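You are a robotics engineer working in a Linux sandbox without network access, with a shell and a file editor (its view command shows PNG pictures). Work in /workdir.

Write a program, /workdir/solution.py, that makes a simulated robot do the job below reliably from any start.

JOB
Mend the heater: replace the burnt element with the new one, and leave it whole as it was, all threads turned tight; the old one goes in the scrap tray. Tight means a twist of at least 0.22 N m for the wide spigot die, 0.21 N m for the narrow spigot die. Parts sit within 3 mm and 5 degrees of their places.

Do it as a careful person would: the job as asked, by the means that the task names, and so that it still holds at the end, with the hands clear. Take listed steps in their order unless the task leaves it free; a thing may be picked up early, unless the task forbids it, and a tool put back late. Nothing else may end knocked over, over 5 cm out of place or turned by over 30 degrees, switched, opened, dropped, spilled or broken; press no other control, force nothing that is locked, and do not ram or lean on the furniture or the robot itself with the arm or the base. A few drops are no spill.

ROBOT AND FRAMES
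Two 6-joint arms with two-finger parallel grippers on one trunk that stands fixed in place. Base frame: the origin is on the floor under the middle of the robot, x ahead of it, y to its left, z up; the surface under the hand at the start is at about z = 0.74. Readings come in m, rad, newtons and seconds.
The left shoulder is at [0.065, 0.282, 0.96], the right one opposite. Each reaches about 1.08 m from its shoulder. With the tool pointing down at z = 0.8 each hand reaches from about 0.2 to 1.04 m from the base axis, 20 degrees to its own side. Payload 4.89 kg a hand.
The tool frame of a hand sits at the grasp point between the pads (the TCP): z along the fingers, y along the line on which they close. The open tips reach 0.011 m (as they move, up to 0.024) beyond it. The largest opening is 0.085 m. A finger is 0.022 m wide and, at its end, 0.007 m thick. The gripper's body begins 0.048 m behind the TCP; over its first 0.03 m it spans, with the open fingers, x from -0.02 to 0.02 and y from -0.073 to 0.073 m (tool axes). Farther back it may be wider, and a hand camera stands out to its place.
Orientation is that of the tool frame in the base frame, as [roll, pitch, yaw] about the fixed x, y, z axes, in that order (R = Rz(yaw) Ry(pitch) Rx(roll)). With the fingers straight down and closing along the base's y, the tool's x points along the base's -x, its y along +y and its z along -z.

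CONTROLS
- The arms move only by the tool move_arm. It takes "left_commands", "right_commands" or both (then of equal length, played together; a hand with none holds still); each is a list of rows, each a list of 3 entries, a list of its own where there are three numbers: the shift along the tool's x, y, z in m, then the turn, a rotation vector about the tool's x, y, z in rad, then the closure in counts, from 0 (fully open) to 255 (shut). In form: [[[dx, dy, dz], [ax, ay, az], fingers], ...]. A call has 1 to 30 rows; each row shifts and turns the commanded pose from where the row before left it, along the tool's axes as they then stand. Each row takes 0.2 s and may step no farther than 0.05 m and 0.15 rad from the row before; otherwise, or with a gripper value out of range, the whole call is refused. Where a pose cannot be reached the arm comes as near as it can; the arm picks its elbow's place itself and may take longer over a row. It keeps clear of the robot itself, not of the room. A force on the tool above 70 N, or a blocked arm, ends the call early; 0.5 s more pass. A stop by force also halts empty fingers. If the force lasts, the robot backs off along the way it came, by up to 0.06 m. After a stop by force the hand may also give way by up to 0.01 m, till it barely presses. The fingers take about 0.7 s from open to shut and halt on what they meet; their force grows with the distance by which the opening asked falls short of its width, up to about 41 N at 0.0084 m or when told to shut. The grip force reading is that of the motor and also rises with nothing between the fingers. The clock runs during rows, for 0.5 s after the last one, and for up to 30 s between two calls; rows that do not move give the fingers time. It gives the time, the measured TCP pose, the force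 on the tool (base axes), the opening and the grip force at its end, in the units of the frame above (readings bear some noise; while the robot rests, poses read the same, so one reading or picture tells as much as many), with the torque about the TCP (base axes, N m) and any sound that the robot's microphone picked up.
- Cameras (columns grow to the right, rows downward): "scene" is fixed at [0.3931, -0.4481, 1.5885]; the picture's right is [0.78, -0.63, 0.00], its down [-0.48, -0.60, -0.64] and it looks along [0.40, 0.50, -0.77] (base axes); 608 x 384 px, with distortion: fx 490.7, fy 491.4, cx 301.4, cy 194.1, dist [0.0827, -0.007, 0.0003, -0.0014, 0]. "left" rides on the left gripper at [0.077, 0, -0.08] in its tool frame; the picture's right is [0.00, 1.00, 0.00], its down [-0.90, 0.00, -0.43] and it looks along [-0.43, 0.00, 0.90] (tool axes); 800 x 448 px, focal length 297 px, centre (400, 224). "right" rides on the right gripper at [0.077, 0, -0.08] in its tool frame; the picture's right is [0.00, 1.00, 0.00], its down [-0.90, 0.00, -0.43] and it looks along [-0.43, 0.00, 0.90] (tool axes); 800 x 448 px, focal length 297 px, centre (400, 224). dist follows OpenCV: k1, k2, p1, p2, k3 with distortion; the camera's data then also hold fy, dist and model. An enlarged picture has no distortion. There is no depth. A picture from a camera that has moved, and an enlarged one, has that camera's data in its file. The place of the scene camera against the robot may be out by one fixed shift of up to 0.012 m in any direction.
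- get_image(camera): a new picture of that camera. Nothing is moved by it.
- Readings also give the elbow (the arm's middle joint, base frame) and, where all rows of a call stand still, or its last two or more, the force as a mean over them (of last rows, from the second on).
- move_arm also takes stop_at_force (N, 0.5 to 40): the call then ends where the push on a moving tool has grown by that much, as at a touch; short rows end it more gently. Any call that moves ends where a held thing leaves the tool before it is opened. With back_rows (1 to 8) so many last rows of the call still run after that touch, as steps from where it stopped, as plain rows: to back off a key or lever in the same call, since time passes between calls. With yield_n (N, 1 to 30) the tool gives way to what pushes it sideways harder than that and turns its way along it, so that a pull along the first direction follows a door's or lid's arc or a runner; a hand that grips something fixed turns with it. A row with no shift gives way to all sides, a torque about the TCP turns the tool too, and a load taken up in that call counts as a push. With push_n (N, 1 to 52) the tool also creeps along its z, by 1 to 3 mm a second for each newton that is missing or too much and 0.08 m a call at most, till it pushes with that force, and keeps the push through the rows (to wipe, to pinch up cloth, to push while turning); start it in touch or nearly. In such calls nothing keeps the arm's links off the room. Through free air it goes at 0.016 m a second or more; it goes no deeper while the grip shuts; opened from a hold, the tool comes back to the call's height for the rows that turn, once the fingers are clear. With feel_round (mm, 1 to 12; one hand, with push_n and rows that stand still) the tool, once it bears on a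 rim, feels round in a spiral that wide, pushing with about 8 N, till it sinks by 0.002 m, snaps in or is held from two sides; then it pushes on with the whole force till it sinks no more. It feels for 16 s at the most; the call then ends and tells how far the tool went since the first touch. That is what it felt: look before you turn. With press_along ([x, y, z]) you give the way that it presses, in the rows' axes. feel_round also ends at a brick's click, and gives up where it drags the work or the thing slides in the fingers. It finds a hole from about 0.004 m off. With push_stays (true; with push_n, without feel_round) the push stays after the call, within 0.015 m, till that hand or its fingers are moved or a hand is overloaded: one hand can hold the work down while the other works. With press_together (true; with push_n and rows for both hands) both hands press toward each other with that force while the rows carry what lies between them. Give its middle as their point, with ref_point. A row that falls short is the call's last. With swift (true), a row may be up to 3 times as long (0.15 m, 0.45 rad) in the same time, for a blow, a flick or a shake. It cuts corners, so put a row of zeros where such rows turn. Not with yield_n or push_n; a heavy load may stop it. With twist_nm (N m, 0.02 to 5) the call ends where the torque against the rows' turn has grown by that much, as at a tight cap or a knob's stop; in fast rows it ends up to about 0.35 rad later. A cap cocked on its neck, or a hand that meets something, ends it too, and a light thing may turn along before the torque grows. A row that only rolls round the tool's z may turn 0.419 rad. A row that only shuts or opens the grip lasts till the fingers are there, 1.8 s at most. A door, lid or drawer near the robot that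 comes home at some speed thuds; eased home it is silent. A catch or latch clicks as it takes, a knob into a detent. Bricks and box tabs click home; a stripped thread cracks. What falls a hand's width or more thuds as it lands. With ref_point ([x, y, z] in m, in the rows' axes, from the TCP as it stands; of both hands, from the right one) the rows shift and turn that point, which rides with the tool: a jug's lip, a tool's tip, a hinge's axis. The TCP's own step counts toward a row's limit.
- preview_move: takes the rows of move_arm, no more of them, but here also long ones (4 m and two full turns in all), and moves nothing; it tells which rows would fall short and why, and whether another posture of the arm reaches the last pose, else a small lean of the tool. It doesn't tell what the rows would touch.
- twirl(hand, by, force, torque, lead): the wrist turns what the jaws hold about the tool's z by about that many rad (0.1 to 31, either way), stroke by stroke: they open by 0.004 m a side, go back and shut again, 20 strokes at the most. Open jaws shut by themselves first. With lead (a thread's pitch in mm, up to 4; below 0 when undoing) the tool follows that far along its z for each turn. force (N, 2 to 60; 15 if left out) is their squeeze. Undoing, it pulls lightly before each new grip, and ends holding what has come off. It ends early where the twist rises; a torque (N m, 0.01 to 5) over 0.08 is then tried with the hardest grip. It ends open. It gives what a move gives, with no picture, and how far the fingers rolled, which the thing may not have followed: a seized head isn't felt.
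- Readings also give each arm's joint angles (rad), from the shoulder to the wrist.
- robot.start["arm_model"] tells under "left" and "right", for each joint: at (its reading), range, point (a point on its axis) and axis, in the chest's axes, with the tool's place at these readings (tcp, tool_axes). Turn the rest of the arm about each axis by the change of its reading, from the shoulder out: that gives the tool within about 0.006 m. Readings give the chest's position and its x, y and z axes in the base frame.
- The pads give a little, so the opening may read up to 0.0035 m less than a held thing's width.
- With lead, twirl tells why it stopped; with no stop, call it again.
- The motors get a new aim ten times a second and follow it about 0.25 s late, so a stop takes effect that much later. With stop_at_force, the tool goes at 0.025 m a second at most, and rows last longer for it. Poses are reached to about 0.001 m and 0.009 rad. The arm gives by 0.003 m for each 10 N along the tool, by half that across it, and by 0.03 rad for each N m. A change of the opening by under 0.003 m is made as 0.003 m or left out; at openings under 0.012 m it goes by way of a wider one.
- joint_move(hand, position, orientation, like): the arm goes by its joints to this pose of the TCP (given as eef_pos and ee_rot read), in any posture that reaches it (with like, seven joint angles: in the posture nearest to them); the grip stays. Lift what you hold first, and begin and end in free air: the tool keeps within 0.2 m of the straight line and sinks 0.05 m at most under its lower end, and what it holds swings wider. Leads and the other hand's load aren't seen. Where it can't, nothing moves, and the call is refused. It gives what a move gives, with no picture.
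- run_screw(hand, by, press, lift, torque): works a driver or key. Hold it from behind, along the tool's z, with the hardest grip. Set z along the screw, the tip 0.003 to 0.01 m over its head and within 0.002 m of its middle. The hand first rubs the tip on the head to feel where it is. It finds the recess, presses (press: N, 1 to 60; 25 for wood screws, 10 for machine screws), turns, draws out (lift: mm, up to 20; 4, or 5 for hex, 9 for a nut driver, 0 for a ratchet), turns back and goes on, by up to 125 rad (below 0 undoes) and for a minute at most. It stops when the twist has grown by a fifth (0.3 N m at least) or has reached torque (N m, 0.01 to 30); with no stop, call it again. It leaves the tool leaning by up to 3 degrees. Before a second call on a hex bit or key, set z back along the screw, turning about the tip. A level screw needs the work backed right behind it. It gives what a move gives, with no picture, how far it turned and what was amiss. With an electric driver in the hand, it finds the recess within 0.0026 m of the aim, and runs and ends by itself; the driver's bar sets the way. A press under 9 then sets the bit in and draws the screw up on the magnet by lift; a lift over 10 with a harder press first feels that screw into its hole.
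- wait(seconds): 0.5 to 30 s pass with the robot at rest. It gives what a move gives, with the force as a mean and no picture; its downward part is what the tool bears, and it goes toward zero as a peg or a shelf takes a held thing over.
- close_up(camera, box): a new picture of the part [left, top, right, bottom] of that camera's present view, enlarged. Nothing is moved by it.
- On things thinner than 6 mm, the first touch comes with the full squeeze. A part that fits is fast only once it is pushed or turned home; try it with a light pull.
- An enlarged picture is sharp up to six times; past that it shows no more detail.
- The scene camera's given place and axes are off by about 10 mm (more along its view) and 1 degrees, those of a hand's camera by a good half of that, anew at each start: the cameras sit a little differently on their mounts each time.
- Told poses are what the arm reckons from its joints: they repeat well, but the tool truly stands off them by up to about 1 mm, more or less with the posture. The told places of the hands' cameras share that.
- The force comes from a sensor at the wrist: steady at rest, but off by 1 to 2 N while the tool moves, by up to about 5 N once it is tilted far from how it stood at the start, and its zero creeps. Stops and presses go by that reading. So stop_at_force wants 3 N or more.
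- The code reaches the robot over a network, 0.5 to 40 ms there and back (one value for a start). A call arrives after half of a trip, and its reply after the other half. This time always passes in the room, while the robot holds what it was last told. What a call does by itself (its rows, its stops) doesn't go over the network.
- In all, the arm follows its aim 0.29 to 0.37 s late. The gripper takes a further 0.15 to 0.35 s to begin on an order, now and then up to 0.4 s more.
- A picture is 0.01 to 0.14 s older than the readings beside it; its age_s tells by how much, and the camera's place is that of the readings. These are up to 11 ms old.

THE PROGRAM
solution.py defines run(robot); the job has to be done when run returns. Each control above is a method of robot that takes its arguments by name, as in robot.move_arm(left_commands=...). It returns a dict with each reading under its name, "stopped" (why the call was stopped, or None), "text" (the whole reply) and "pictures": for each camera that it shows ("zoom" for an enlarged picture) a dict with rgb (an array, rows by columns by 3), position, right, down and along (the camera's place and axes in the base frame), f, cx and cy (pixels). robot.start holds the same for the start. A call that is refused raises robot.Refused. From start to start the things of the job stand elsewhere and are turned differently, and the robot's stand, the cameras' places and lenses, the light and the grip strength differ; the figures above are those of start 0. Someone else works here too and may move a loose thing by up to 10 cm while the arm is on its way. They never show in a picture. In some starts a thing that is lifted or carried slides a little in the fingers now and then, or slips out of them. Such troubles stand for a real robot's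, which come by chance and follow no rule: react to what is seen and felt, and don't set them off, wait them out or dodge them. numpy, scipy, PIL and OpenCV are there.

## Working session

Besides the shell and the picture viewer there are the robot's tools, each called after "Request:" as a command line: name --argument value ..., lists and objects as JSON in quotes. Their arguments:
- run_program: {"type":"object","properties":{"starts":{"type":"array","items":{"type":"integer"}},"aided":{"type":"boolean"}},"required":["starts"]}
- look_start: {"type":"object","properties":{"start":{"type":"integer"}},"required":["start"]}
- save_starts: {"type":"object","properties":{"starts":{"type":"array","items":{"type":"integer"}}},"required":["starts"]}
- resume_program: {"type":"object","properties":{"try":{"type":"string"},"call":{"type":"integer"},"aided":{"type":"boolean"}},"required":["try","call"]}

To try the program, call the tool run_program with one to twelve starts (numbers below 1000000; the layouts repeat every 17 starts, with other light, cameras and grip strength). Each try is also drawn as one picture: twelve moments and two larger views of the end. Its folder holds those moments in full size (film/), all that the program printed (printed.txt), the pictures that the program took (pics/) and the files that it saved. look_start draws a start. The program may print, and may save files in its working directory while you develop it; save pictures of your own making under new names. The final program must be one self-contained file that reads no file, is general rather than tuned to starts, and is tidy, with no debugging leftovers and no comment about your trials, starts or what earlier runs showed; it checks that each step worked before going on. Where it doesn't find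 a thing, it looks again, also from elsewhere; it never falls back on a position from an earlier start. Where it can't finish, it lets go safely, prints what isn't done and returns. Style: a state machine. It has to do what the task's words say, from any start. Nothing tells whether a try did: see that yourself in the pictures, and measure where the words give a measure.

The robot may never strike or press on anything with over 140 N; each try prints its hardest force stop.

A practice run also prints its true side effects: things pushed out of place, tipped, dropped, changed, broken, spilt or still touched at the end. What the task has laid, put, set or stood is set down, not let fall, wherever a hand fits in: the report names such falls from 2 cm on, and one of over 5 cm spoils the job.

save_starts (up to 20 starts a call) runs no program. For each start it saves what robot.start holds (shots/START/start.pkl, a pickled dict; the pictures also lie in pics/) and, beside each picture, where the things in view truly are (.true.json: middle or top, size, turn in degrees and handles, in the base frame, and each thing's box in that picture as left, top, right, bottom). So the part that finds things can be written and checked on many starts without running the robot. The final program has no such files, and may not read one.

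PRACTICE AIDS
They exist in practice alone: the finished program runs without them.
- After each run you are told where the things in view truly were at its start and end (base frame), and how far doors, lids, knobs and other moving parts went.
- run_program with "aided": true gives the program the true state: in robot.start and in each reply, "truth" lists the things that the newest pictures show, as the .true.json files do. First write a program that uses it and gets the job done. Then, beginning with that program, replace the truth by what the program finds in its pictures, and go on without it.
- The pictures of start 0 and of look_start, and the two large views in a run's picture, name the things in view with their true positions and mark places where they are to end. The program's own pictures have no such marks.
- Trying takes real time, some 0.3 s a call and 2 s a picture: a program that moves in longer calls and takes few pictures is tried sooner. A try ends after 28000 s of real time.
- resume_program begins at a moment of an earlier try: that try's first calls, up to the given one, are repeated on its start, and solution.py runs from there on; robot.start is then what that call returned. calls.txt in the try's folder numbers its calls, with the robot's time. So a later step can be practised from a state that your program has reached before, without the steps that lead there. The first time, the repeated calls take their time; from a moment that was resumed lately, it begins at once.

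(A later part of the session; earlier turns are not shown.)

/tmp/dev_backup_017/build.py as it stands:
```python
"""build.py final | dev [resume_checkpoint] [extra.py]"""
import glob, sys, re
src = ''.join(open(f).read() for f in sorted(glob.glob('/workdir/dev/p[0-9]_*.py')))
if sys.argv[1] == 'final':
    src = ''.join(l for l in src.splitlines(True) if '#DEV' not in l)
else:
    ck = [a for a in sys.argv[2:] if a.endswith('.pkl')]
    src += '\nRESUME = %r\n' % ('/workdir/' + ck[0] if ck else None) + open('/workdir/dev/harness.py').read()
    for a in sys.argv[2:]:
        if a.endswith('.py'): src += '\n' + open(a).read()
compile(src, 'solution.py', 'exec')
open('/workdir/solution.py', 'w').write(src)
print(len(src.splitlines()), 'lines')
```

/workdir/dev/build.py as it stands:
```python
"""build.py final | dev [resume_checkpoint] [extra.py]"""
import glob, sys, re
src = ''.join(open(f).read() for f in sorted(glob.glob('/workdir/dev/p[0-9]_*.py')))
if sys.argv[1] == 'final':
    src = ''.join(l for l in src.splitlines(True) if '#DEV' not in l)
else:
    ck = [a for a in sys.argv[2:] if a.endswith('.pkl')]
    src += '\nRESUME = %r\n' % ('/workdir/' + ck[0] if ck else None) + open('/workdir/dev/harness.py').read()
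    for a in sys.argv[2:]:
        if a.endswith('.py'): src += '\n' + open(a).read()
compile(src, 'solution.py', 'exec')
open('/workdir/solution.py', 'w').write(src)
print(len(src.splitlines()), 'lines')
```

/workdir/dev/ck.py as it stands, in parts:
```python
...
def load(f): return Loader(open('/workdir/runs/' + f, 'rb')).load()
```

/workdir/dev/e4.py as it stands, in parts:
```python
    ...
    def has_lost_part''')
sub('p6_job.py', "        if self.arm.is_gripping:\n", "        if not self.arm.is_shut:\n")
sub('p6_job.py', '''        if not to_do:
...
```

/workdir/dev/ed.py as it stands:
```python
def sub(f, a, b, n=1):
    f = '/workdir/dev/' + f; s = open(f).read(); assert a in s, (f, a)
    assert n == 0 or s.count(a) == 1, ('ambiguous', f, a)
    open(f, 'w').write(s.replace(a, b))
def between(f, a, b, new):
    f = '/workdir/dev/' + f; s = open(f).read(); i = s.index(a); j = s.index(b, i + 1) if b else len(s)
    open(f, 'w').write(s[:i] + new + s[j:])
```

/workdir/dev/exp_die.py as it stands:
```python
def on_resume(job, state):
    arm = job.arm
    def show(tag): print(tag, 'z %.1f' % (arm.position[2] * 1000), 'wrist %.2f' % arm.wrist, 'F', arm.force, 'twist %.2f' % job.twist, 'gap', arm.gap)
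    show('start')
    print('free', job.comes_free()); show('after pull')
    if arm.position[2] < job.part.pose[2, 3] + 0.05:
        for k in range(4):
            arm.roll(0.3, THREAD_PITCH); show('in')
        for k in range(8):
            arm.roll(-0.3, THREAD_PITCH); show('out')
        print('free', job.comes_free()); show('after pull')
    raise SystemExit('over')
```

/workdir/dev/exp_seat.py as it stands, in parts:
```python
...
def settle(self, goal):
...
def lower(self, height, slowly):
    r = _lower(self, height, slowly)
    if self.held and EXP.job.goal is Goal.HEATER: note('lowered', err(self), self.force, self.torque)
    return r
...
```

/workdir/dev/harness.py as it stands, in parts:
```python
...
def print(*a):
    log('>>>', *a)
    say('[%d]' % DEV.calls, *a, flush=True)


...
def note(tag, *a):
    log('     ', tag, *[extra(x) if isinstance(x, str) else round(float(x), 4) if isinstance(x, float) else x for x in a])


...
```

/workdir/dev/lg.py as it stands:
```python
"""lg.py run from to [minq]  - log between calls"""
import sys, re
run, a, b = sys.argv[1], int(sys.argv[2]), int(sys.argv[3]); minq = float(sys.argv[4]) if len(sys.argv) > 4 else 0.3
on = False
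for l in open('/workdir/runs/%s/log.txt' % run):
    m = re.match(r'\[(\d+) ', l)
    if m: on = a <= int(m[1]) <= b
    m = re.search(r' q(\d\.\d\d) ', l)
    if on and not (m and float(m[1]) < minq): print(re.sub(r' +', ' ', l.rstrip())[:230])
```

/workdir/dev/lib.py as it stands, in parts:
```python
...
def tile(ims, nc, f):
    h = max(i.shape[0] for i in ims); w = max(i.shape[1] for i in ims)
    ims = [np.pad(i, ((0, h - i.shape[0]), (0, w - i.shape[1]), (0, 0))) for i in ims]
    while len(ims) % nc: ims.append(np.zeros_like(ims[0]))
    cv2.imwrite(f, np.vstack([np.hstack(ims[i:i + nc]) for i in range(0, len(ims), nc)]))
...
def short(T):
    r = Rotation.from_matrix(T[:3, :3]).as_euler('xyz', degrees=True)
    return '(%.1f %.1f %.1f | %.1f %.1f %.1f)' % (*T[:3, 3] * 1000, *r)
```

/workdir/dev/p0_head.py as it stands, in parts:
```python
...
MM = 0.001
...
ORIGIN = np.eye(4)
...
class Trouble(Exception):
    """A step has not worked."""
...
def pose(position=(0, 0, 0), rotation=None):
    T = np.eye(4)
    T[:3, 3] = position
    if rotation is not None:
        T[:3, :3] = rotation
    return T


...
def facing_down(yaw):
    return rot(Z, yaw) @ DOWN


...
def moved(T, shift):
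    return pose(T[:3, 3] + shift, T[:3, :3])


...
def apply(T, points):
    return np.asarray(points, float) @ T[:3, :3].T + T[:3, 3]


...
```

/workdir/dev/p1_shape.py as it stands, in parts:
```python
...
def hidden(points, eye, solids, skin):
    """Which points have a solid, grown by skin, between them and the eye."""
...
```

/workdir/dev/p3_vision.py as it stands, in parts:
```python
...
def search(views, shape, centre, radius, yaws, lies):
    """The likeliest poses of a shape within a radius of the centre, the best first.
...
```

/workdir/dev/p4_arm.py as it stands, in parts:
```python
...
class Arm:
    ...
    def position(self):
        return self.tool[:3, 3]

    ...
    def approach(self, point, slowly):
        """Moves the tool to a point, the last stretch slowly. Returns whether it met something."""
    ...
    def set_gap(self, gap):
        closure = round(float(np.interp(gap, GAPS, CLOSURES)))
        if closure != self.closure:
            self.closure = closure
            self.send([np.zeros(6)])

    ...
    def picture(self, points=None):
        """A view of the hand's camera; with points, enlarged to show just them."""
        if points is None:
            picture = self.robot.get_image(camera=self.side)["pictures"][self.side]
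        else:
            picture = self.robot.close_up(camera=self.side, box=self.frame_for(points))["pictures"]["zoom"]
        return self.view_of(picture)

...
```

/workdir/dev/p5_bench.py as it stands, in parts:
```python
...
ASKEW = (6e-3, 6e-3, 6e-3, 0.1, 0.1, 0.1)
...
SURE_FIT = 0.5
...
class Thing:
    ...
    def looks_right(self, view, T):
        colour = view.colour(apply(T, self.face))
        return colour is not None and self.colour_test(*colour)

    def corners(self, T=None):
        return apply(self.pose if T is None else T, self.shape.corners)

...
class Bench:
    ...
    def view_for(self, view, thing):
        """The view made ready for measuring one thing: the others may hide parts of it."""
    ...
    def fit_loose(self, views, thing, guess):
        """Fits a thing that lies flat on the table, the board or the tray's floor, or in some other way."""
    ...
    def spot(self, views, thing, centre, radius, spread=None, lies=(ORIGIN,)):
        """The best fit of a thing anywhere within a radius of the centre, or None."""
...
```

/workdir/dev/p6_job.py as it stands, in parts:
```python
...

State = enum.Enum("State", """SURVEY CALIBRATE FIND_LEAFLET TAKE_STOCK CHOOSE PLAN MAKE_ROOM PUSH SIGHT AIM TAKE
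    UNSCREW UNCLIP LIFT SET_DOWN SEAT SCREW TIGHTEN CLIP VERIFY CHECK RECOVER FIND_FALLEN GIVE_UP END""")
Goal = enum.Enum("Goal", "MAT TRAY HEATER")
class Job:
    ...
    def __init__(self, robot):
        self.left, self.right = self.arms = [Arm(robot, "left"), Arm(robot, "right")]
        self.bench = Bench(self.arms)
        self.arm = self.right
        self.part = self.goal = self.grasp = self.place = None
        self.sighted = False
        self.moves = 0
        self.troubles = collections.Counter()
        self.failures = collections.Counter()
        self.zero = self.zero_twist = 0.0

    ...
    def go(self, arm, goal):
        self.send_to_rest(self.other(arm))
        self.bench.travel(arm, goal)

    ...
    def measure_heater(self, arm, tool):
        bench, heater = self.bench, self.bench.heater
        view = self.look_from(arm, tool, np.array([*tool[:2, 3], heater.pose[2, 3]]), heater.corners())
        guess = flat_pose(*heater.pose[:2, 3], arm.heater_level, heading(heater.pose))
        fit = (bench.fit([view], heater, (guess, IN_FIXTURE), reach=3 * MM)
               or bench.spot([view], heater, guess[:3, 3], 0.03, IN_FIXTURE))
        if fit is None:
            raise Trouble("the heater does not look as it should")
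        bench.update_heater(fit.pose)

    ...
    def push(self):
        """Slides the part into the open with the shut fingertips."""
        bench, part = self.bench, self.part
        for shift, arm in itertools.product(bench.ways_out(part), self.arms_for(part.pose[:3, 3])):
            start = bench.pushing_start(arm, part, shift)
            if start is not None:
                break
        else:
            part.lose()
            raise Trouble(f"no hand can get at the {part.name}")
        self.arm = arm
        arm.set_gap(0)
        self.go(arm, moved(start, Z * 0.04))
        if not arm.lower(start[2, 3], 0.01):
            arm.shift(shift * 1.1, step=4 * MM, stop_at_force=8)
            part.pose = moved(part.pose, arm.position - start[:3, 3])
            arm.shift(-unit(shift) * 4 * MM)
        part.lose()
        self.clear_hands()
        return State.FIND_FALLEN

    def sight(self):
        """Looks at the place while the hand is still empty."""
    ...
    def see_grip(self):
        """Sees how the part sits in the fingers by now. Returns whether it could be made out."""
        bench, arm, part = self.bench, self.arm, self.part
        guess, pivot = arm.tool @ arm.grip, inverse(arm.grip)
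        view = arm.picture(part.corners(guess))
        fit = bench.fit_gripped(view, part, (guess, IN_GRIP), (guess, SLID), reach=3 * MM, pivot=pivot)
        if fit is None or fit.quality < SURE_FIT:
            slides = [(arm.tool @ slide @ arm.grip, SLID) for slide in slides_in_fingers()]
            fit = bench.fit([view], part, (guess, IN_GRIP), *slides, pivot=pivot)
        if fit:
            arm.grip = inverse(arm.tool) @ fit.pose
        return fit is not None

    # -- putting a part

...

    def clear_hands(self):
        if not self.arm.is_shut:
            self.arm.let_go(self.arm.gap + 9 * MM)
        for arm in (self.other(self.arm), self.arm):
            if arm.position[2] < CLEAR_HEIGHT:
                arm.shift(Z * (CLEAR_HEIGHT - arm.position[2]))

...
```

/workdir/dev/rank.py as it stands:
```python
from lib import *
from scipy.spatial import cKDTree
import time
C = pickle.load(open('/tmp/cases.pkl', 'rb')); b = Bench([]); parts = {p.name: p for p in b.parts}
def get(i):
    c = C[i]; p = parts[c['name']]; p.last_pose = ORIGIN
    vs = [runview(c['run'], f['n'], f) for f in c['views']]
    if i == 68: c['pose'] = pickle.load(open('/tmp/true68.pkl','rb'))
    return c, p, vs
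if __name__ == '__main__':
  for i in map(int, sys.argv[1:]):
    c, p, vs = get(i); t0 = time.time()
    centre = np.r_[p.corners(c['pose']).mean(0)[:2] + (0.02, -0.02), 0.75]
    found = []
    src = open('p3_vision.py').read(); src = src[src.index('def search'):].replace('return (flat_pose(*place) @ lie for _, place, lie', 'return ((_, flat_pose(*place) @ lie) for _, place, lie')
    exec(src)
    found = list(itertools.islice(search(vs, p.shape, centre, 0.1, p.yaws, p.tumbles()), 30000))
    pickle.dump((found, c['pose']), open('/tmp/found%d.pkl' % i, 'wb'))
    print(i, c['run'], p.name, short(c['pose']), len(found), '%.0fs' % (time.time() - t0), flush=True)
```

```bash
cd /workdir/dev; python3 - <<'E' 2>/dev/null
from lib import *
C = pickle.load(open('/tmp/cases.pkl', 'rb'))
for i,c in enumerate(C):
    T=c['pose']
    if T is None or T[2,2]<0.99 or T[2,3]>0.757: print(i,c['run'],c['name'],len(c['views']),c['total'],T is not None and short(T))
print(len(C))
E
```

```text
1 017_start1 heat shield 3 3 (615.6 -40.3 770.0 | -179.7 0.2 90.2)
2 017_start11 narrow die 3 3 (732.9 58.7 812.1 | 13.8 26.7 138.0)
7 017_start14 wide die 3 3 (687.1 175.5 771.7 | -179.8 87.1 147.6)
8 017_start7 flat plate 3 3 (684.2 40.8 793.5 | 0.7 -0.1 90.8)
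9 017_start7 flat plate 3 3 (621.3 183.7 779.2 | -8.1 17.5 89.4)
14 019_start205 narrow die 3 3 (678.3 113.9 811.0 | -24.0 9.4 58.6)
15 019_start205 burnt element 1 1 (643.5 -37.2 772.2 | 0.1 0.4 169.6)
16 019_start207 heat shield 1 1 (605.8 -6.9 772.7 | -179.8 -0.2 57.7)
17 019_start207 heat shield 2 2 (606.0 -6.7 772.1 | 179.2 -0.1 57.5)
18 019_start207 heat shield 2 2 (605.9 -6.9 772.7 | 179.4 0.1 57.6)
19 019_start207 heat shield 2 2 (606.9 -6.1 771.6 | -178.9 0.8 58.0)
20 019_start207 heat shield 1 1 (605.7 -6.6 772.7 | -180.0 -1.0 58.1)
21 019_start211 heat shield 3 3 (684.7 -27.7 787.6 | 0.3 0.2 91.3)
22 019_start211 heat shield 1 1 (575.9 -2.5 772.5 | -179.8 -0.0 109.6)
23 019_start211 heat shield 1 1 (575.8 -2.3 772.5 | -179.7 0.0 109.6)
24 019_start211 heat shield 1 1 (575.7 -2.3 772.8 | -179.6 -0.0 109.6)
25 019_start211 heat shield 1 1 (576.2 -2.1 773.2 | -179.6 0.3 109.8)
26 019_start211 heat shield 1 1 (576.3 -2.1 772.6 | -179.8 0.4 109.7)
27 025_start300 new element 1 1 (792.7 -219.0 752.5 | 0.3 -15.6 116.4)
31 033_start112 heat shield 2 2 (697.2 -32.6 771.8 | 180.0 0.0 95.5)
36 033_start120 new element 3 3 (682.9 -32.1 784.8 | 1.0 -1.8 90.1)
38 034_start125 new element 3 3 (685.2 -29.5 786.9 | 0.4 -0.2 89.4)
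39 034_start126 new element 3 3 (684.9 -28.4 785.8 | -0.0 -1.7 90.3)
42 034_start131 burnt element 3 3 (883.2 -56.2 787.0 | -0.6 -2.4 88.5)
44 034_start216 new element 3 3 (885.6 -28.5 788.1 | -2.9 -0.8 89.9)
45 035_start302 burnt element 3 3 (687.6 -155.2 787.3 | -0.1 -2.6 91.6)
46 035_start302 burnt element 1 1 (683.0 -207.7 770.3 | -90.0 1.8 116.9)
47 035_start302 burnt element 1 1 (682.5 -207.9 770.8 | -90.4 2.0 116.8)
52 035_start304 new element 3 3 (633.0 -84.9 785.9 | -0.2 -3.2 90.0)
53 035_start305 new element 1 1 (743.9 -306.2 770.8 | -179.3 0.4 85.6)
54 035_start305 new element 1 1 (742.8 -306.5 774.2 | 179.8 -0.4 86.2)
55 035_start305 new element 2 2 False
56 035_start306 flat plate 3 3 (784.2 39.2 794.2 | 0.3 0.0 90.9)
58 036_start400 flat plate 3 3 (784.9 41.1 794.0 | 0.3 0.1 90.6)
60 036_start402 narrow die 3 3 (734.4 56.6 809.3 | -0.1 0.0 54.0)
68 036_start408 heat shield 3 120 False
71
```

```bash
cd /workdir/dev; cat > /tmp/r68c.py <<'E'
import sys; sys.path.insert(0,'/workdir/dev')
from rank import *
for i in (68,1,2,7,9):
  c,p,vs=get(i)
  found,true=pickle.load(open('/tmp/found%d.pkl'%i,'rb'))
  tree = cKDTree(apply(true, p.shape.points)); out=[]
  for skin,most in ((0,1.1),(3,0.5),(3,0.3),(3,0.2),(5,0.3)):
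    tried=[]; r=None
    for k,(s,T) in enumerate(found[:3000]):
        pts=apply(T,p.shape.points[::10])
        if any(np.linalg.norm(pts - o, axis=1).max() < 0.012 for o in tried) or not any(p.looks_right(v,T) for v in vs): continue
        h=np.mean([hidden(pts, v.eye, v.blinds, skin*MM) for v in vs[-1:]])
        if h>most: continue
        tried.append(pts)
        if i==68 and (skin,most)==(3,0.3): print('  ',len(tried),'%.2f %.2f'%(s,h),short(T))
        d=max(tree.query(pts)[0].max(), cKDTree(apply(T,p.shape.points)).query(tree.data[::10])[0].max())
        if d<0.011: r=(len(tried),k,round(h,2)); break
        if len(tried)>250: break
    out.append((skin,most,r))
  print(i,p.name,out,flush=True)
E
python3 /tmp/r68c.py 2>/dev/null
```

```text
   1 0.50 0.18 (783.2 17.9 790.0 | 0.0 0.0 0.0)
   2 0.50 0.13 (773.7 23.5 791.5 | -54.0 72.0 129.6)
   3 0.50 0.11 (876.3 -40.7 805.8 | -178.3 -90.0 0.0)
   4 0.49 0.13 (876.3 -40.7 805.8 | -1.7 90.0 0.0)
   5 0.48 0.16 (877.3 -46.9 805.6 | 126.0 -72.0 39.1)
   6 0.48 0.13 (875.3 -47.3 805.6 | 126.0 72.0 140.9)
   7 0.47 0.00 (876.3 -1.2 805.8 | 2.6 90.0 0.0)
   8 0.47 0.00 (876.3 -1.5 805.8 | 178.3 -90.0 0.0)
   9 0.47 0.00 (877.3 -7.3 805.6 | 126.0 72.0 140.9)
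   10 0.47 0.00 (876.3 -18.7 805.8 | -1.7 90.0 0.0)
   11 0.47 0.00 (876.3 -18.9 805.8 | -177.4 -90.0 0.0)
   12 0.47 0.11 (730.8 13.2 795.6 | 126.0 72.0 133.0)
   13 0.47 0.18 (781.6 -42.3 765.9 | 109.7 90.0 0.0)
   14 0.47 0.11 (771.4 2.0 791.5 | -54.0 -72.0 43.2)
   15 0.47 0.00 (875.3 5.1 805.6 | 126.0 -72.0 39.1)
   16 0.46 0.20 (731.2 9.9 791.5 | -180.0 72.0 -180.0)
   17 0.46 0.16 (731.2 33.9 791.5 | -180.0 -72.0 0.0)
   18 0.46 0.00 (730.6 2.1 795.6 | 126.0 -72.0 54.8)
   19 0.46 0.29 (732.9 31.4 785.3 | 144.0 -72.0 32.7)
   20 0.46 0.13 (773.3 13.9 798.0 | 0.0 18.0 0.0)
   21 0.46 0.07 (730.9 40.4 795.3 | 144.0 72.0 147.3)
   22 0.46 0.29 (731.1 42.2 773.9 | 162.0 -72.0 18.0)
   23 0.46 0.29 (775.9 5.1 795.8 | -171.4 90.0 0.0)
   24 0.46 0.20 (731.2 9.9 791.5 | -180.0 -72.0 0.0)
   25 0.46 0.00 (912.7 14.1 801.5 | -54.0 72.0 144.0)
   26 0.46 0.18 (731.2 33.9 791.5 | -180.0 72.0 -180.0)
   27 0.46 0.29 (770.9 10.3 777.2 | -18.0 -72.0 7.2)
   28 0.46 0.20 (781.6 -42.3 765.9 | 70.3 -90.0 0.0)
   29 0.46 0.20 (781.2 15.8 830.0 | -162.0 0.0 -180.0)
   30 0.46 0.04 (781.2 5.9 832.5 | -180.0 0.0 -180.0)
   31 0.46 0.20 (775.0 21.1 796.2 | 18.0 18.0 6.7)
   32 0.45 0.27 (775.8 12.5 792.8 | -72.0 72.0 115.2)
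   33 0.45 0.13 (867.3 -41.3 815.6 | 126.0 72.0 140.9)
   34 0.45 0.00 (875.3 6.7 805.6 | 126.0 72.0 140.9)
   35 0.45 0.29 (772.3 -11.5 811.5 | 54.0 -72.0 37.5)
   36 0.45 0.07 (780.4 -29.2 792.1 | -18.0 -36.0 93.3)
68 heat shield [(0, 1.1, (186, 1061, np.float64(0.0))), (3, 0.5, (76, 1061, np.float64(0.07))), (3, 0.3, (36, 1061, np.float64(0.07))), (3, 0.2, (31, 1061, np.float64(0.07))), (5, 0.3, (29, 1061, np.float64(0.11)))]
1 heat shield [(0, 1.1, (1, 0, np.float64(0.0))), (3, 0.5, (1, 0, np.float64(0.0))), (3, 0.3, (1, 0, np.float64(0.0))), (3, 0.2, (1, 0, np.float64(0.0))), (5, 0.3, (1, 0, np.float64(0.0)))]
2 narrow die [(0, 1.1, (1, 0, np.float64(0.08))), (3, 0.5, (1, 0, np.float64(0.21))), (3, 0.3, (1, 0, np.float64(0.21))), (3, 0.2, (1, 1, np.float64(0.0))), (5, 0.3, (1, 0, np.float64(0.29)))]
7 wide die [(0, 1.1, (2, 14, np.float64(0.1))), (3, 0.5, (2, 14, np.float64(0.2))), (3, 0.3, (2, 14, np.float64(0.2))), (3, 0.2, (2, 14, np.float64(0.2))), (5, 0.3, (2, 14, np.float64(0.2)))]
9 flat plate [(0, 1.1, (1, 0, np.float64(0.0))), (3, 0.5, (1, 0, np.float64(0.0))), (3, 0.3, (1, 0, np.float64(0.0))), (3, 0.2, (1, 0, np.float64(0.0))), (5, 0.3, (1, 0, np.float64(0.0)))]
```

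```bash
cd /workdir/dev; python3 - <<'E'
from ed import *
between('p5_bench.py','    def spot(self','    # -- planning','''    def spot(self, views, thing, centre, radius, spread=None, lies=(ORIGIN,)):
        """The best fit of a thing anywhere within a radius of the centre, or None.

        The edges of other things raise many false hopes, so poses that are sunk in them get only half of the tries.
        """
        ready, sunk, clear, fits = [self.view_for(view, thing) for view in views], [], [], []
        for T in itertools.islice(search(ready, thing.shape, np.array(centre), radius, thing.yaws, lies), 3000):
            points = apply(T, thing.shape.points[::10])
            tried = sunk if hidden(points, ready[-1].eye, ready[-1].blinds, 3 * MM).mean() > 0.3 else clear
            if (len(tried) > 4 + math.sqrt(len(lies)) or not any(thing.looks_right(view, T) for view in ready)
                    or any(np.linalg.norm(points - other, axis=1).max() < 0.012 for other in tried)):
                continue
            tried.append(points)
            fit = self.fit(views, thing, (T, spread), reach=5 * MM) if spread else self.fit_loose(views, thing, T)
            if fit and fit.share > 0.45:
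                fits.append(fit)
                if fit.quality > 0.7:
                    break
        return max(fits, key=lambda fit: fit.quality, default=None)

''')
E
cat ed.py; grep -n "planning" -B3 -A3 p5_bench.py; cd ..; python3 dev/build.py dev runs/036_start408/ck/448_FIND_FALLEN.pkl; python3 dev/lg.py 036_start409 395 470 0.3 | cut -c1-200 | head -90
```

```text
def sub(f, a, b, n=1):
    f = '/workdir/dev/' + f; s = open(f).read(); assert a in s, (f, a)
    assert n == 0 or s.count(a) == 1, ('ambiguous', f, a)
    open(f, 'w').write(s.replace(a, b))
def between(f, a, b, new):
    f = '/workdir/dev/' + f; s = open(f).read(); i = s.index(a); j = s.index(b, i + 1) if b else len(s)
    open(f, 'w').write(s[:i] + new + s[j:])
402-                    break
403-        return max(fits, key=lambda fit: fit.quality, default=None)
404-
405:    # -- planning
406-
407-    def obstacles_for(self, arm):
408-        other = next(a for a in self.arms if a is not arm)
2263 lines
[403 t643 r1000] LIFT heat shield MAT right
 free? 0.1
 fit p78 heat shield IN_GRIP q0.75 s0.82 (620.3 20.8 785.8 | 0.0 0.1 90.5) d=[-0.3 -0.2 -0.1 1.1 0.3 -0.7] col=[60 65 59]
 fit p78 heat shield SLID q0.75 s0.82 (620.2 20.8 785.8 | 0.3 0.2 90.5) d=[-0.3 -0.1 -0.1 5.7 2.4 -0. ] col=[59 64 60]
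[406 t646 r1009] SET_DOWN heat shield MAT right
 fit p79 heat shield IN_GRIP q0.72 s0.83 (581.0 -7.7 784.9 | -0.1 0.1 90.9) d=[ 0.2 -0.3 -0.1 0.1 -0. -1.7] col=[57 60 57]
 fit p79 heat shield SLID q0.72 s0.83 (580.9 -7.7 784.9 | 0.2 0.0 90.9) d=[ 0.2 -0.2 -0.2 4.2 -0.2 -0.8] col=[57 60 58]
[414 t659 r1029] VERIFY heat shield MAT right
 fit p80,81 heat shield LEVEL q0.83 s0.97 (579.5 -7.4 749.9 | 0.0 0.0 90.5) d=[-0. 1.2 -0.2 0.1 0. -3.8] col=[100 107 102]
[418 t662 r1037] TAKE_STOCK heat shield MAT right
[418 t662 r1037] CHOOSE heat shield MAT right
[418 t662 r1037] PLAN heat shield HEATER right
[418 t662 r1037] SIGHT heat shield HEATER right
 fit p82 heater IN_FIXTURE q0.35 s1.00 (683.7 40.9 780.1 | -0.0 -0.0 92.6) d=[ 2.3 1.6 0. -0. -0. 35.7] col=[193 188 176]
 fit p82 heater IN_FIXTURE q0.38 s1.00 (682.8 41.2 780.1 | -0.0 -0.0 92.0) d=[ -0.3 0.7 0. -0. -0. -28.1] col=[192 187 174]
>>> SIGHT: the heater does not look as it should
[421 t669 r1044] RECOVER heat shield HEATER right
[422 t672 r1046] TAKE_STOCK heat shield HEATER right
[422 t672 r1046] CHOOSE heat shield HEATER right
[422 t672 r1047] PLAN heat shield HEATER right
[422 t672 r1047] SIGHT heat shield HEATER right
 fit p83 heater IN_FIXTURE q0.38 s0.74 (684.1 37.2 780.1 | -0.0 0.0 89.9) d=[ -1.4 1.2 0. -0. 0. -11. ] col=[241 236 227]
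 fit p83 heater IN_FIXTURE q0.37 s0.74 (682.5 37.9 780.1 | -0.0 0.0 91.3) d=[-1.6 2.7 -0. -0. 0. 39.3] col=[233 228 218]
>>> SIGHT: the heater does not look as it should
[424 t678 r1054] RECOVER heat shield HEATER right
[425 t681 r1056] TAKE_STOCK heat shield HEATER right
[425 t681 r1056] CHOOSE heat shield HEATER right
[425 t681 r1056] PLAN heat shield HEATER right
[425 t681 r1056] SIGHT heat shield HEATER right
 fit p84 heater IN_FIXTURE q0.40 s0.73 (682.4 38.2 780.1 | -0.0 0.0 91.3) d=[-0.4 2.9 -0. -0. 0. 12.1] col=[242 236 227]
 fit p84 heater IN_FIXTURE q0.38 s0.74 (682.4 37.9 780.1 | -0.0 0.0 91.2) d=[-1.6 2.8 0. -0. 0. 38.5] col=[241 236 228]
>>> SIGHT: the heater does not look as it should
[427 t683 r1060] RECOVER heat shield HEATER right
[428 t687 r1062] TAKE_STOCK heat shield HEATER right
[428 t687 r1062] CHOOSE heat shield HEATER right
[428 t687 r1062] PLAN heat shield HEATER right
[428 t687 r1062] SIGHT heat shield HEATER right
 fit p85 heater IN_FIXTURE q0.42 s0.96 (682.6 40.3 780.1 | -0.0 0.0 91.3) d=[ 1.7 2.7 0. -0. 0. 13.7] col=[209 205 193]
[430 t693 r1067] PLAN heat shield HEATER right
[430 t693 r1067] AIM heat shield HEATER right
 fit p86,87 heat shield LEVEL q0.89 s0.97 (579.7 -7.6 749.6 | 0.0 0.0 90.5) d=[-0.2 -0.2 -0.5 0.3 0.1 -0.4] col=[197 211 210]
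[435 t698 r1073] TAKE heat shield HEATER right
 fit p88 heat shield BETWEEN_PADS q0.91 s1.00 (579.8 -7.5 749.6 | 0.0 0.0 90.5) d=[ 0.1 -0.1 0. 0.1 0.5 -0.3] col=[83 90 91]
 fit p89 heat shield BETWEEN_PADS q0.88 s0.90 (579.0 -7.3 749.8 | 0.1 0.0 90.6) d=[0.3 0.7 0.3 0.6 0.6 2.5] col=[51 56 55]
[446 t710 r1084] LIFT heat shield HEATER right
 free? 0.9
 fit p90 heat shield IN_GRIP q0.87 s0.90 (579.4 -7.3 785.3 | 0.1 0.1 90.7) d=[-0.1 0.1 0.1 0.1 0.4 0.5] col=[72 79 75]
[449 t713 r1090] SEAT heat shield HEATER right
 fit p91 heat shield IN_GRIP q0.88 s0.91 (684.1 -28.2 834.2 | 0.2 0.1 91.2) d=[-0.2 0. 0.1 -0. 0.2 0.1] col=[83 90 85]
 seat 14.1639 [0.4 1.7 2. ]
 bore 13.5639 [-1.6 -0.7 7.9]
 !! call 458 the right tool went since the first touch: [-0.0009, -0.001, -0.0087] | stopped in row 3 (right hand): it sank and bears again, or is held from two sides; the commanded pose is now the me
 felt 4.7639 [ -1.095 0.2258 -41.5 ] [-0.7 0.9 1.5] the right tool went since the first touch: [-0.0009, -0.001, -0.0087] | stopped in row 3 (right hand): it sank and bears again, or is held from two 
 !! call 459 the right tool went since the first touch: [0.0007, -0.0001, -0.0053] | stopped in row 3 (right hand): it sank and bears again, or is held from two sides; the commanded pose is now the me
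 felt -0.9361 [ -1.1044 -0.1741 -47.2 ] [-0.2 1. 2. ] the right tool went since the first touch: [0.0007, -0.0001, -0.0053] | stopped in row 3 (right hand): it sank and bears again, or is held from tw
[461 t736 r1145] CLIP heat shield HEATER right
 !! call 470 heard: snap
 clip True [ 0.6839 -0.0274 0.8335] [-3.5 -1.1 15.3] heard: snap
```

Request:
resume_program --try "036_start408" --call 448

```text
start 408: the program ran to its end; ended at 1176 s after 256 calls; force stops 0; side effects: none; picture: runs/038_start408/film.png
truly, at the start (base frame, m): element middle [0.848, -0.273, 0.76], turned 107.0 degrees; flat plate half middle [0.784, 0.063, 0.799], turned -90.0 degrees; perforated heat shield middle [0.784, -0.028, 0.799], turned -90.0 degrees; wide spigot die middle [0.784, 0.04, 0.819], turned -90.0 degrees; narrow spigot die middle [0.784, 0.106, 0.819], turned -90.0 degrees; scrap top [0.699, -0.203, 0.754], turned -90.0 degrees; grooved plate half middle [0.784, 0.041, 0.797], turned -90.0 degrees; scrap tray middle [0.699, -0.203, 0.762], turned -90.0 degrees; rework kit board middle [0.794, 0.042, 0.765], turned -90.0 degrees
truly, at the end (base frame, m): element middle [0.784, 0.048, 0.796], turned -91.0 degrees; flat plate half middle [0.784, 0.064, 0.799], turned -91.0 degrees; perforated heat shield middle [0.783, -0.028, 0.799], turned -91.0 degrees; wide spigot die middle [0.784, 0.04, 0.819], turned 153.0 degrees; narrow spigot die middle [0.785, 0.106, 0.819], turned 156.0 degrees; burnt element middle [0.701, -0.203, 0.764], turned -90.0 degrees; scrap top [0.699, -0.203, 0.754], turned -90.0 degrees; scrap tray middle [0.699, -0.203, 0.762], turned -90.0 degrees
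[704] The heater is mended.
[704] done: calls 704 sim 1176.0 real 1797
```

```bash
cd /workdir/dev; python3 - <<'E'
from ed import *
sub('p6_job.py','''        if fit is None:
            raise Trouble("the heater does not look as it should")
''','''        if fit is None or fit.quality < SURE_FIT:
            tilted = bench.fit([view], heater, (guess, ASKEW), reach=5 * MM)
            if tilted and tilted.quality > 0.6 and tilted.pose[2, 2] < 0.997:
                self.heater_askew = tilted.pose
                raise Trouble("the heater lies askew in its fixture")
        if fit is None:
            raise Trouble("the heater does not look as it should")
''')
sub('p6_job.py','''        self.sighted = False
        self.moves = 0
''','''        self.sighted = False
        self.heater_askew = None
        self.moves = 0
''')
sub('p6_job.py','''State = enum.Enum("State", """SURVEY CALIBRATE FIND_LEAFLET TAKE_STOCK CHOOSE PLAN MAKE_ROOM PUSH SIGHT AIM TAKE
    UNSCREW UNCLIP LIFT SET_DOWN SEAT SCREW TIGHTEN CLIP VERIFY CHECK RECOVER FIND_FALLEN GIVE_UP END""")''',
'''State = enum.Enum("State", """SURVEY CALIBRATE FIND_LEAFLET TAKE_STOCK CHOOSE PLAN MAKE_ROOM PUSH SIGHT AIM TAKE
    UNSCREW UNCLIP LIFT SET_DOWN SEAT SCREW TIGHTEN CLIP VERIFY CHECK RECOVER FIND_FALLEN STRAIGHTEN GIVE_UP END""")''')
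sub('p6_job.py','''        self.clear_hands()
        return State.SURVEY if any''','''        self.clear_hands()
        if self.heater_askew is not None:
            return State.STRAIGHTEN
        return State.SURVEY if any''')
sub('p6_job.py','''    def clear_hands(self):''','''    def straighten(self):
        """Pinches the heater between its studs, lifts it over the fixture's pins and sets it in straight."""
        arm = self.arm = self.left
        hand = pose((0.032, 0, 0.024), facing_down(math.pi))
        askew, straight = self.heater_askew @ hand, self.bench.heater.pose @ hand
        self.heater_askew = None
        arm.set_gap(0.065)
        self.go(arm, askew @ pose(-Z * 0.06))
        if arm.approach(askew[:3, 3], 0.025):
            raise Trouble("the fingers have met something on their way to the heater")
        arm.set_gap(0)
        arm.settle(moved(straight, Z * 0.011))
        arm.lower(straight[2, 3] - 3 * MM, 0.014)
        self.clear_hands()
        return State.TAKE_STOCK

    def clear_hands(self):''')
open('x_res.py','w').write("def on_resume(job, state):\n    job.heater_askew = None\n")
E
cd ..; python3 dev/build.py dev runs/036_start409/ck/418_TAKE_STOCK.pkl /workdir/dev/x_res.py
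```

```text
2290 lines
```

Request:
resume_program --try "036_start409" --call 418

```text
start 409: the program ran to its end; ended at 809 s after 63 calls; force stops 0; side effects: none; picture: runs/039_start409/film.png
truly, at the start (base frame, m): element middle [0.747, -0.241, 0.76], turned 87.0 degrees; flat plate half middle [0.684, 0.063, 0.799], turned -90.0 degrees; perforated heat shield middle [0.684, -0.028, 0.799], turned -90.0 degrees; wide spigot die middle [0.684, 0.04, 0.819], turned -90.0 degrees; narrow spigot die middle [0.684, 0.106, 0.819], turned -90.0 degrees; burnt element middle [0.684, 0.047, 0.796], turned -90.0 degrees; scrap top [0.599, -0.203, 0.754], turned -90.0 degrees; grooved plate half middle [0.684, 0.041, 0.797], turned -90.0 degrees; rework kit board middle [0.694, 0.042, 0.765], turned -90.0 degrees; scrap tray middle [0.599, -0.203, 0.762], turned -90.0 degrees; rework kit leaflet middle [0.977, 0.079, 0.873], turned -90.0 degrees
truly, at the end (base frame, m): element middle [0.684, 0.048, 0.8], turned -90.0 degrees; flat plate half middle [0.684, 0.063, 0.804], turned -90.0 degrees; perforated heat shield middle [0.579, -0.007, 0.761], turned -89.0 degrees; wide spigot die middle [0.579, 0.085, 0.765], turned 165.0 degrees; narrow spigot die middle [0.61, 0.173, 0.765], turned 169.0 degrees; burnt element middle [0.599, -0.202, 0.764], turned -90.0 degrees; scrap top [0.599, -0.203, 0.754], turned -90.0 degrees; grooved plate half middle [0.685, 0.041, 0.802], turned -90.0 degrees; rework kit board middle [0.694, 0.042, 0.765], turned -90.0 degrees; scrap tray middle [0.599, -0.203, 0.762], turned -90.0 degrees; rework kit leaflet middle [0.977, 0.079, 0.873], turned -90.0 degrees
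[421] SIGHT: the heater lies askew in its fixture
[436] SIGHT: the heater lies askew in its fixture
[451] SIGHT: the heater lies askew in its fixture
[466] SIGHT: the heater lies askew in its fixture
[481] SIGHT: the heater lies askew in its fixture
[481] done: calls 481 sim 809.3 real 1039
```

```bash
cd /workdir; cut -c1-220 runs/039_start409/log.txt | head -40; sed -n 1,22p runs/039_start409/calls.txt | cut -c1-250; ls runs/039_start409/v runs/039_start409/film
```

```text
[418 t0 r833] TAKE_STOCK heat shield MAT right
[418 t0 r833] CHOOSE heat shield MAT right
[418 t0 r833] PLAN heat shield HEATER right
[418 t0 r833] SIGHT heat shield HEATER right
      fit p82 heater        IN_FIXTURE q0.37 s1.00 (682.7 40.6 780.1 | -0.0 -0.0 91.4) d=[ 2.1  2.6  0.  -0.  -0.  14.4] col=[203 196 184]
      fit p82 heater        IN_FIXTURE q0.36 s1.00 (682.7 41.1 780.1 | -0.0 -0.0 91.4) d=[-2.3  0.8  0.  -0.  -0.   1.1] col=[202 196 183]
      fit p82 heater        IN_FIXTURE q0.09 s0.94 (682.9 28.0 780.1 | 0.0 0.0 92.0) d=[-1.5 -1.5  0.   0.   0.  13. ] col=[207 201 188]
      fit p82 heater        IN_FIXTURE q0.17 s0.90 (685.8 18.7 780.1 | -0.0 0.0 94.1) d=[ 1.4  1.6  0.  -0.   0.   9.6] col=[212 206 194]
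      fit p82 heater        IN_FIXTURE q0.12 s0.90 (696.1 15.8 780.1 | 0.0 -0.0 87.1) d=[ 0.4 -0.9  0.   0.  -0.   6.9] col=[219 214 203]
      fit p82 heater        IN_FIXTURE q0.05 s1.00 (664.1 39.4 780.1 | -0.0 -0.0 90.8) d=[-2.   1.4 -0.  -0.  -0.  -7.9] col=[142 137 128]
      fit p82 heater        IN_FIXTURE q0.09 s1.00 (703.9 41.0 780.1 | -0.0 0.0 87.1) d=[ 1.5  1.3  0.  -0.   0.   5.9] col=[138 132 122]
      fit p82 heater        ASKEW      q0.76 s1.00 (686.9 38.7 784.1 | -10.2 0.7 92.0) d=[   0.1   -1.6    4.  -177.6    9.3   26.9] col=[179 173 160]
>>> SIGHT: the heater lies askew in its fixture
[421 t667 r840] RECOVER heat shield HEATER right
[422 t671 r843] STRAIGHTEN heat shield HEATER right
[433 t696 r887] TAKE_STOCK heat shield HEATER left
[433 t696 r887] CHOOSE heat shield HEATER left
[433 t696 r887] PLAN heat shield HEATER left
[433 t696 r887] SIGHT heat shield HEATER right
      fit p83 heater        IN_FIXTURE q0.40 s0.74 (684.2 38.1 780.1 | -0.0 -0.0 88.3) d=[ -0.5   1.1   0.   -0.   -0.  -39.4] col=[226 221 212]
      fit p83 heater        IN_FIXTURE q0.39 s0.74 (684.2 38.1 780.1 | -0.0 -0.0 88.4) d=[  0.6  -0.8   0.   -0.   -0.  -51.3] col=[226 221 212]
      fit p83 heater        IN_FIXTURE q0.17 s0.73 (685.2 46.4 780.1 | -0.0 -0.0 88.7) d=[-3.2  1.7  0.  -0.  -0.  34.5] col=[244 240 234]
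      fit p83 heater        IN_FIXTURE q0.19 s0.75 (684.8 28.4 780.1 | -0.0 -0.0 88.3) d=[ 2.8  2.5 -0.  -0.  -0.  27.6] col=[216 211 201]
      fit p83 heater        IN_FIXTURE q0.19 s0.74 (683.1 5.0 780.1 | 0.0 0.0 89.5) d=[-2.4 -1.9  0.   0.   0.   7.8] col=[124 120 109]
      fit p83 heater        IN_FIXTURE q0.12 s0.69 (685.0 63.5 780.1 | -0.0 -0.0 90.5) d=[ -1.9   2.4  -0.   -0.   -0.  -14.3] col=[247 244 238]
      fit p83 heater        IN_FIXTURE q0.05 s0.74 (664.4 38.3 780.1 | 0.0 -0.0 93.6) d=[-1.2 -0.8  0.   0.  -0.  -0.4] col=[113 108 101]
      fit p83 heater        ASKEW      q0.76 s0.72 (688.5 38.9 783.3 | -11.5 0.1 89.2) d=[   0.3   -3.2    3.2 -201.     3.8  -24.1] col=[230 224 216]
>>> SIGHT: the heater lies askew in its fixture
[436 t703 r894] RECOVER heat shield HEATER right
[437 t706 r895] STRAIGHTEN heat shield HEATER right
[448 t731 r933] TAKE_STOCK heat shield HEATER left
[448 t731 r933] CHOOSE heat shield HEATER left
[448 t731 r933] PLAN heat shield HEATER left
[448 t731 r934] SIGHT heat shield HEATER right
      fit p84 heater        IN_FIXTURE q0.40 s0.74 (684.4 37.9 780.1 | -0.0 0.0 89.5) d=[ -0.7   0.9  -0.   -0.    0.  -17.9] col=[216 211 203]
      fit p84 heater        IN_FIXTURE q0.38 s0.74 (684.4 37.5 780.1 | -0.0 0.0 89.5) d=[-0.   2.8  0.  -0.   0.   8. ] col=[215 211 202]
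      fit p84 heater        IN_FIXTURE q0.18 s0.76 (684.6 21.1 780.1 | -0.0 0.0 88.3) d=[-2.4  0.4  0.  -0.   0.  27.3] col=[207 203 194]
      fit p84 heater        IN_FIXTURE q0.20 s0.73 (685.0 45.7 780.1 | -0.0 -0.0 88.9) d=[-3.9  1.9  0.  -0.  -0.  38.2] col=[234 230 224]
      fit p84 heater        IN_FIXTURE q0.13 s0.76 (682.4 5.8 780.1 | -0.0 0.0 86.6) d=[-1.7  0.7  0.  -0.   0.  -2.2] col=[124 120 109]
      fit p84 heater        IN_FIXTURE q0.12 s0.69 (685.3 63.1 780.1 | -0.0 -0.0 90.4) d=[ -2.3   2.1  -0.   -0.   -0.  -16.5] col=[239 236 232]
1 0.3 s get_image
2 12.3 s move_arm
3 14.6 s move_arm
4 14.6 s close_up
5 20.1 s move_arm
6 23.4 s move_arm
7 23.4 s close_up
8 28.4 s move_arm
9 28.4 s close_up
10 31.9 s move_arm
11 31.9 s close_up
12 39.0 s move_arm
13 39.0 s close_up
14 44.2 s move_arm
15 44.3 s close_up
16 48.4 s move_arm
17 52.1 s move_arm
18 53.0 s move_arm
19 53.8 s move_arm
20 54.6 s move_arm
21 57.9 s move_arm
22 59.0 s move_arm
runs/039_start409/film:
00_0s.png
01_39s.png
02_86s.png
03_109s.png
04_139s.png
05_196s.png
06_252s.png
07_348s.png
08_431s.png
09_534s.png
10_738s.png
11_809s.png

runs/039_start409/v:
082.pkl
082.png
083.pkl
083.png
084.pkl
084.png
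085.pkl
085.png
086.pkl
086.png
```

```bash
cd /workdir/dev; python3 - <<'E'
from lib import *
r='/workdir/runs/039_start409/'
ims=[cv2.imread(r+'v/%03d.png'%n) for n in (82,83)]
ims+=[cv2.imread('/workdir/runs/036_start409/v/%03d.png'%n) for n in (64,)]
f=cv2.imread(r+'film/11_809s.png'); print(f.shape)
ims.append(cv2.resize(f,(800,448)))
tile(ims,2,'/tmp/o.png')
E
sed -n 420,436p ../runs/039_start409/calls.txt; ls ../runs/039_start409/pics | head
```

```text
(400, 640, 3)
420 667.0 s move_arm
421 667.0 s close_up
422 671.2 s wait
423 672.7 s move_arm
424 676.0 s move_arm
425 679.5 s move_arm
426 686.0 s move_arm
427 687.7 s move_arm
428 689.4 s move_arm
429 690.3 s move_arm
430 691.1 s move_arm
431 692.9 s move_arm
432 694.1 s move_arm
433 695.7 s move_arm
434 699.5 s move_arm
435 702.8 s move_arm
436 702.8 s close_up
464_zoom.json
464_zoom.png
468_zoom.json
468_zoom.png
484_zoom.json
484_zoom.png
500_zoom.json
500_zoom.png
515_zoom.json
515_zoom.png
```

View /tmp/o.png

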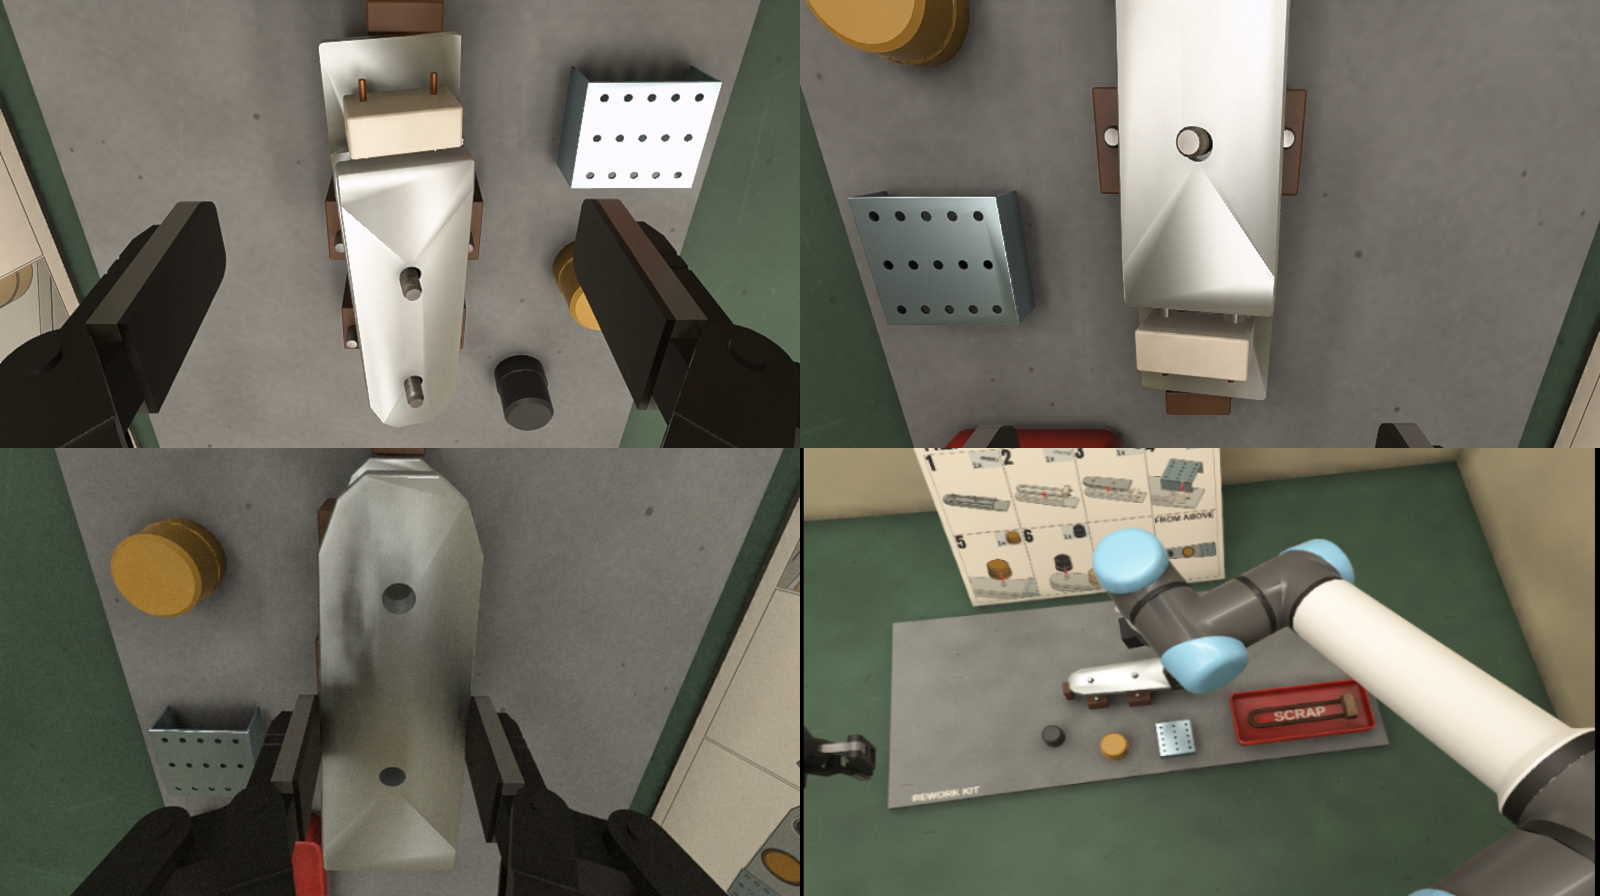

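```bash
cd /workdir/dev; cat > x_res.py <<'E'
def on_resume(job, state):
    job.heater_askew = None
_send = Arm.send
WATCH = [False]
def send(self, steps, **o):
    r = _send(self, steps, **o)
    if WATCH[0]:
        note('sent', len(steps), short(self.tool), self.force, self.torque, self.gap, self.text)
        if self.position[2] < 0.83:
            b = WATCH[1].bench
            v = self.picture(b.heater.corners())
            b.fit([v], b.heater, (b.heater.pose, ASKEW), (moved(b.heater.pose, Z * 0.011), ASKEW), reach=5 * MM)
    return r
Arm.send = send
def on_state(job, state):
    if WATCH[0]: raise SystemExit('done')
    if state is State.STRAIGHTEN: WATCH[:] = [True, job]
E
cd ..; python3 dev/build.py dev runs/036_start409/ck/418_TAKE_STOCK.pkl /workdir/dev/x_res.py
```

```text
2305 lines
```

Request:
resume_program --try "036_start409" --call 418

```text
start 409: the program ran to its end; ended at 704 s after 22 calls; force stops 0; side effects: none; picture: runs/040_start409/film.png
truly, at the start (base frame, m): element middle [0.747, -0.241, 0.76], turned 87.0 degrees; flat plate half middle [0.684, 0.063, 0.799], turned -90.0 degrees; perforated heat shield middle [0.684, -0.028, 0.799], turned -90.0 degrees; wide spigot die middle [0.684, 0.04, 0.819], turned -90.0 degrees; narrow spigot die middle [0.684, 0.106, 0.819], turned -90.0 degrees; burnt element middle [0.684, 0.047, 0.796], turned -90.0 degrees; scrap top [0.599, -0.203, 0.754], turned -90.0 degrees; grooved plate half middle [0.684, 0.041, 0.797], turned -90.0 degrees; rework kit board middle [0.694, 0.042, 0.765], turned -90.0 degrees; scrap tray middle [0.599, -0.203, 0.762], turned -90.0 degrees; rework kit leaflet middle [0.977, 0.079, 0.873], turned -90.0 degrees
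truly, at the end (base frame, m): element middle [0.684, 0.047, 0.796], turned -90.0 degrees; flat plate half middle [0.685, 0.062, 0.799], turned -90.0 degrees; perforated heat shield middle [0.579, -0.007, 0.761], turned -89.0 degrees; wide spigot die middle [0.579, 0.085, 0.765], turned 165.0 degrees; narrow spigot die middle [0.61, 0.173, 0.765], turned 169.0 degrees; burnt element middle [0.599, -0.202, 0.764], turned -90.0 degrees; scrap top [0.599, -0.203, 0.754], turned -90.0 degrees; grooved plate half middle [0.684, 0.041, 0.797], turned -90.0 degrees; rework kit board middle [0.694, 0.042, 0.765], turned -90.0 degrees; rework kit leaflet middle [0.977, 0.079, 0.873], turned -90.0 degrees; scrap tray middle [0.599, -0.203, 0.762], turned -90.0 degrees
[421] SIGHT: the heater lies askew in its fixture
[440] done: calls 440 sim 704.4 real 93
```

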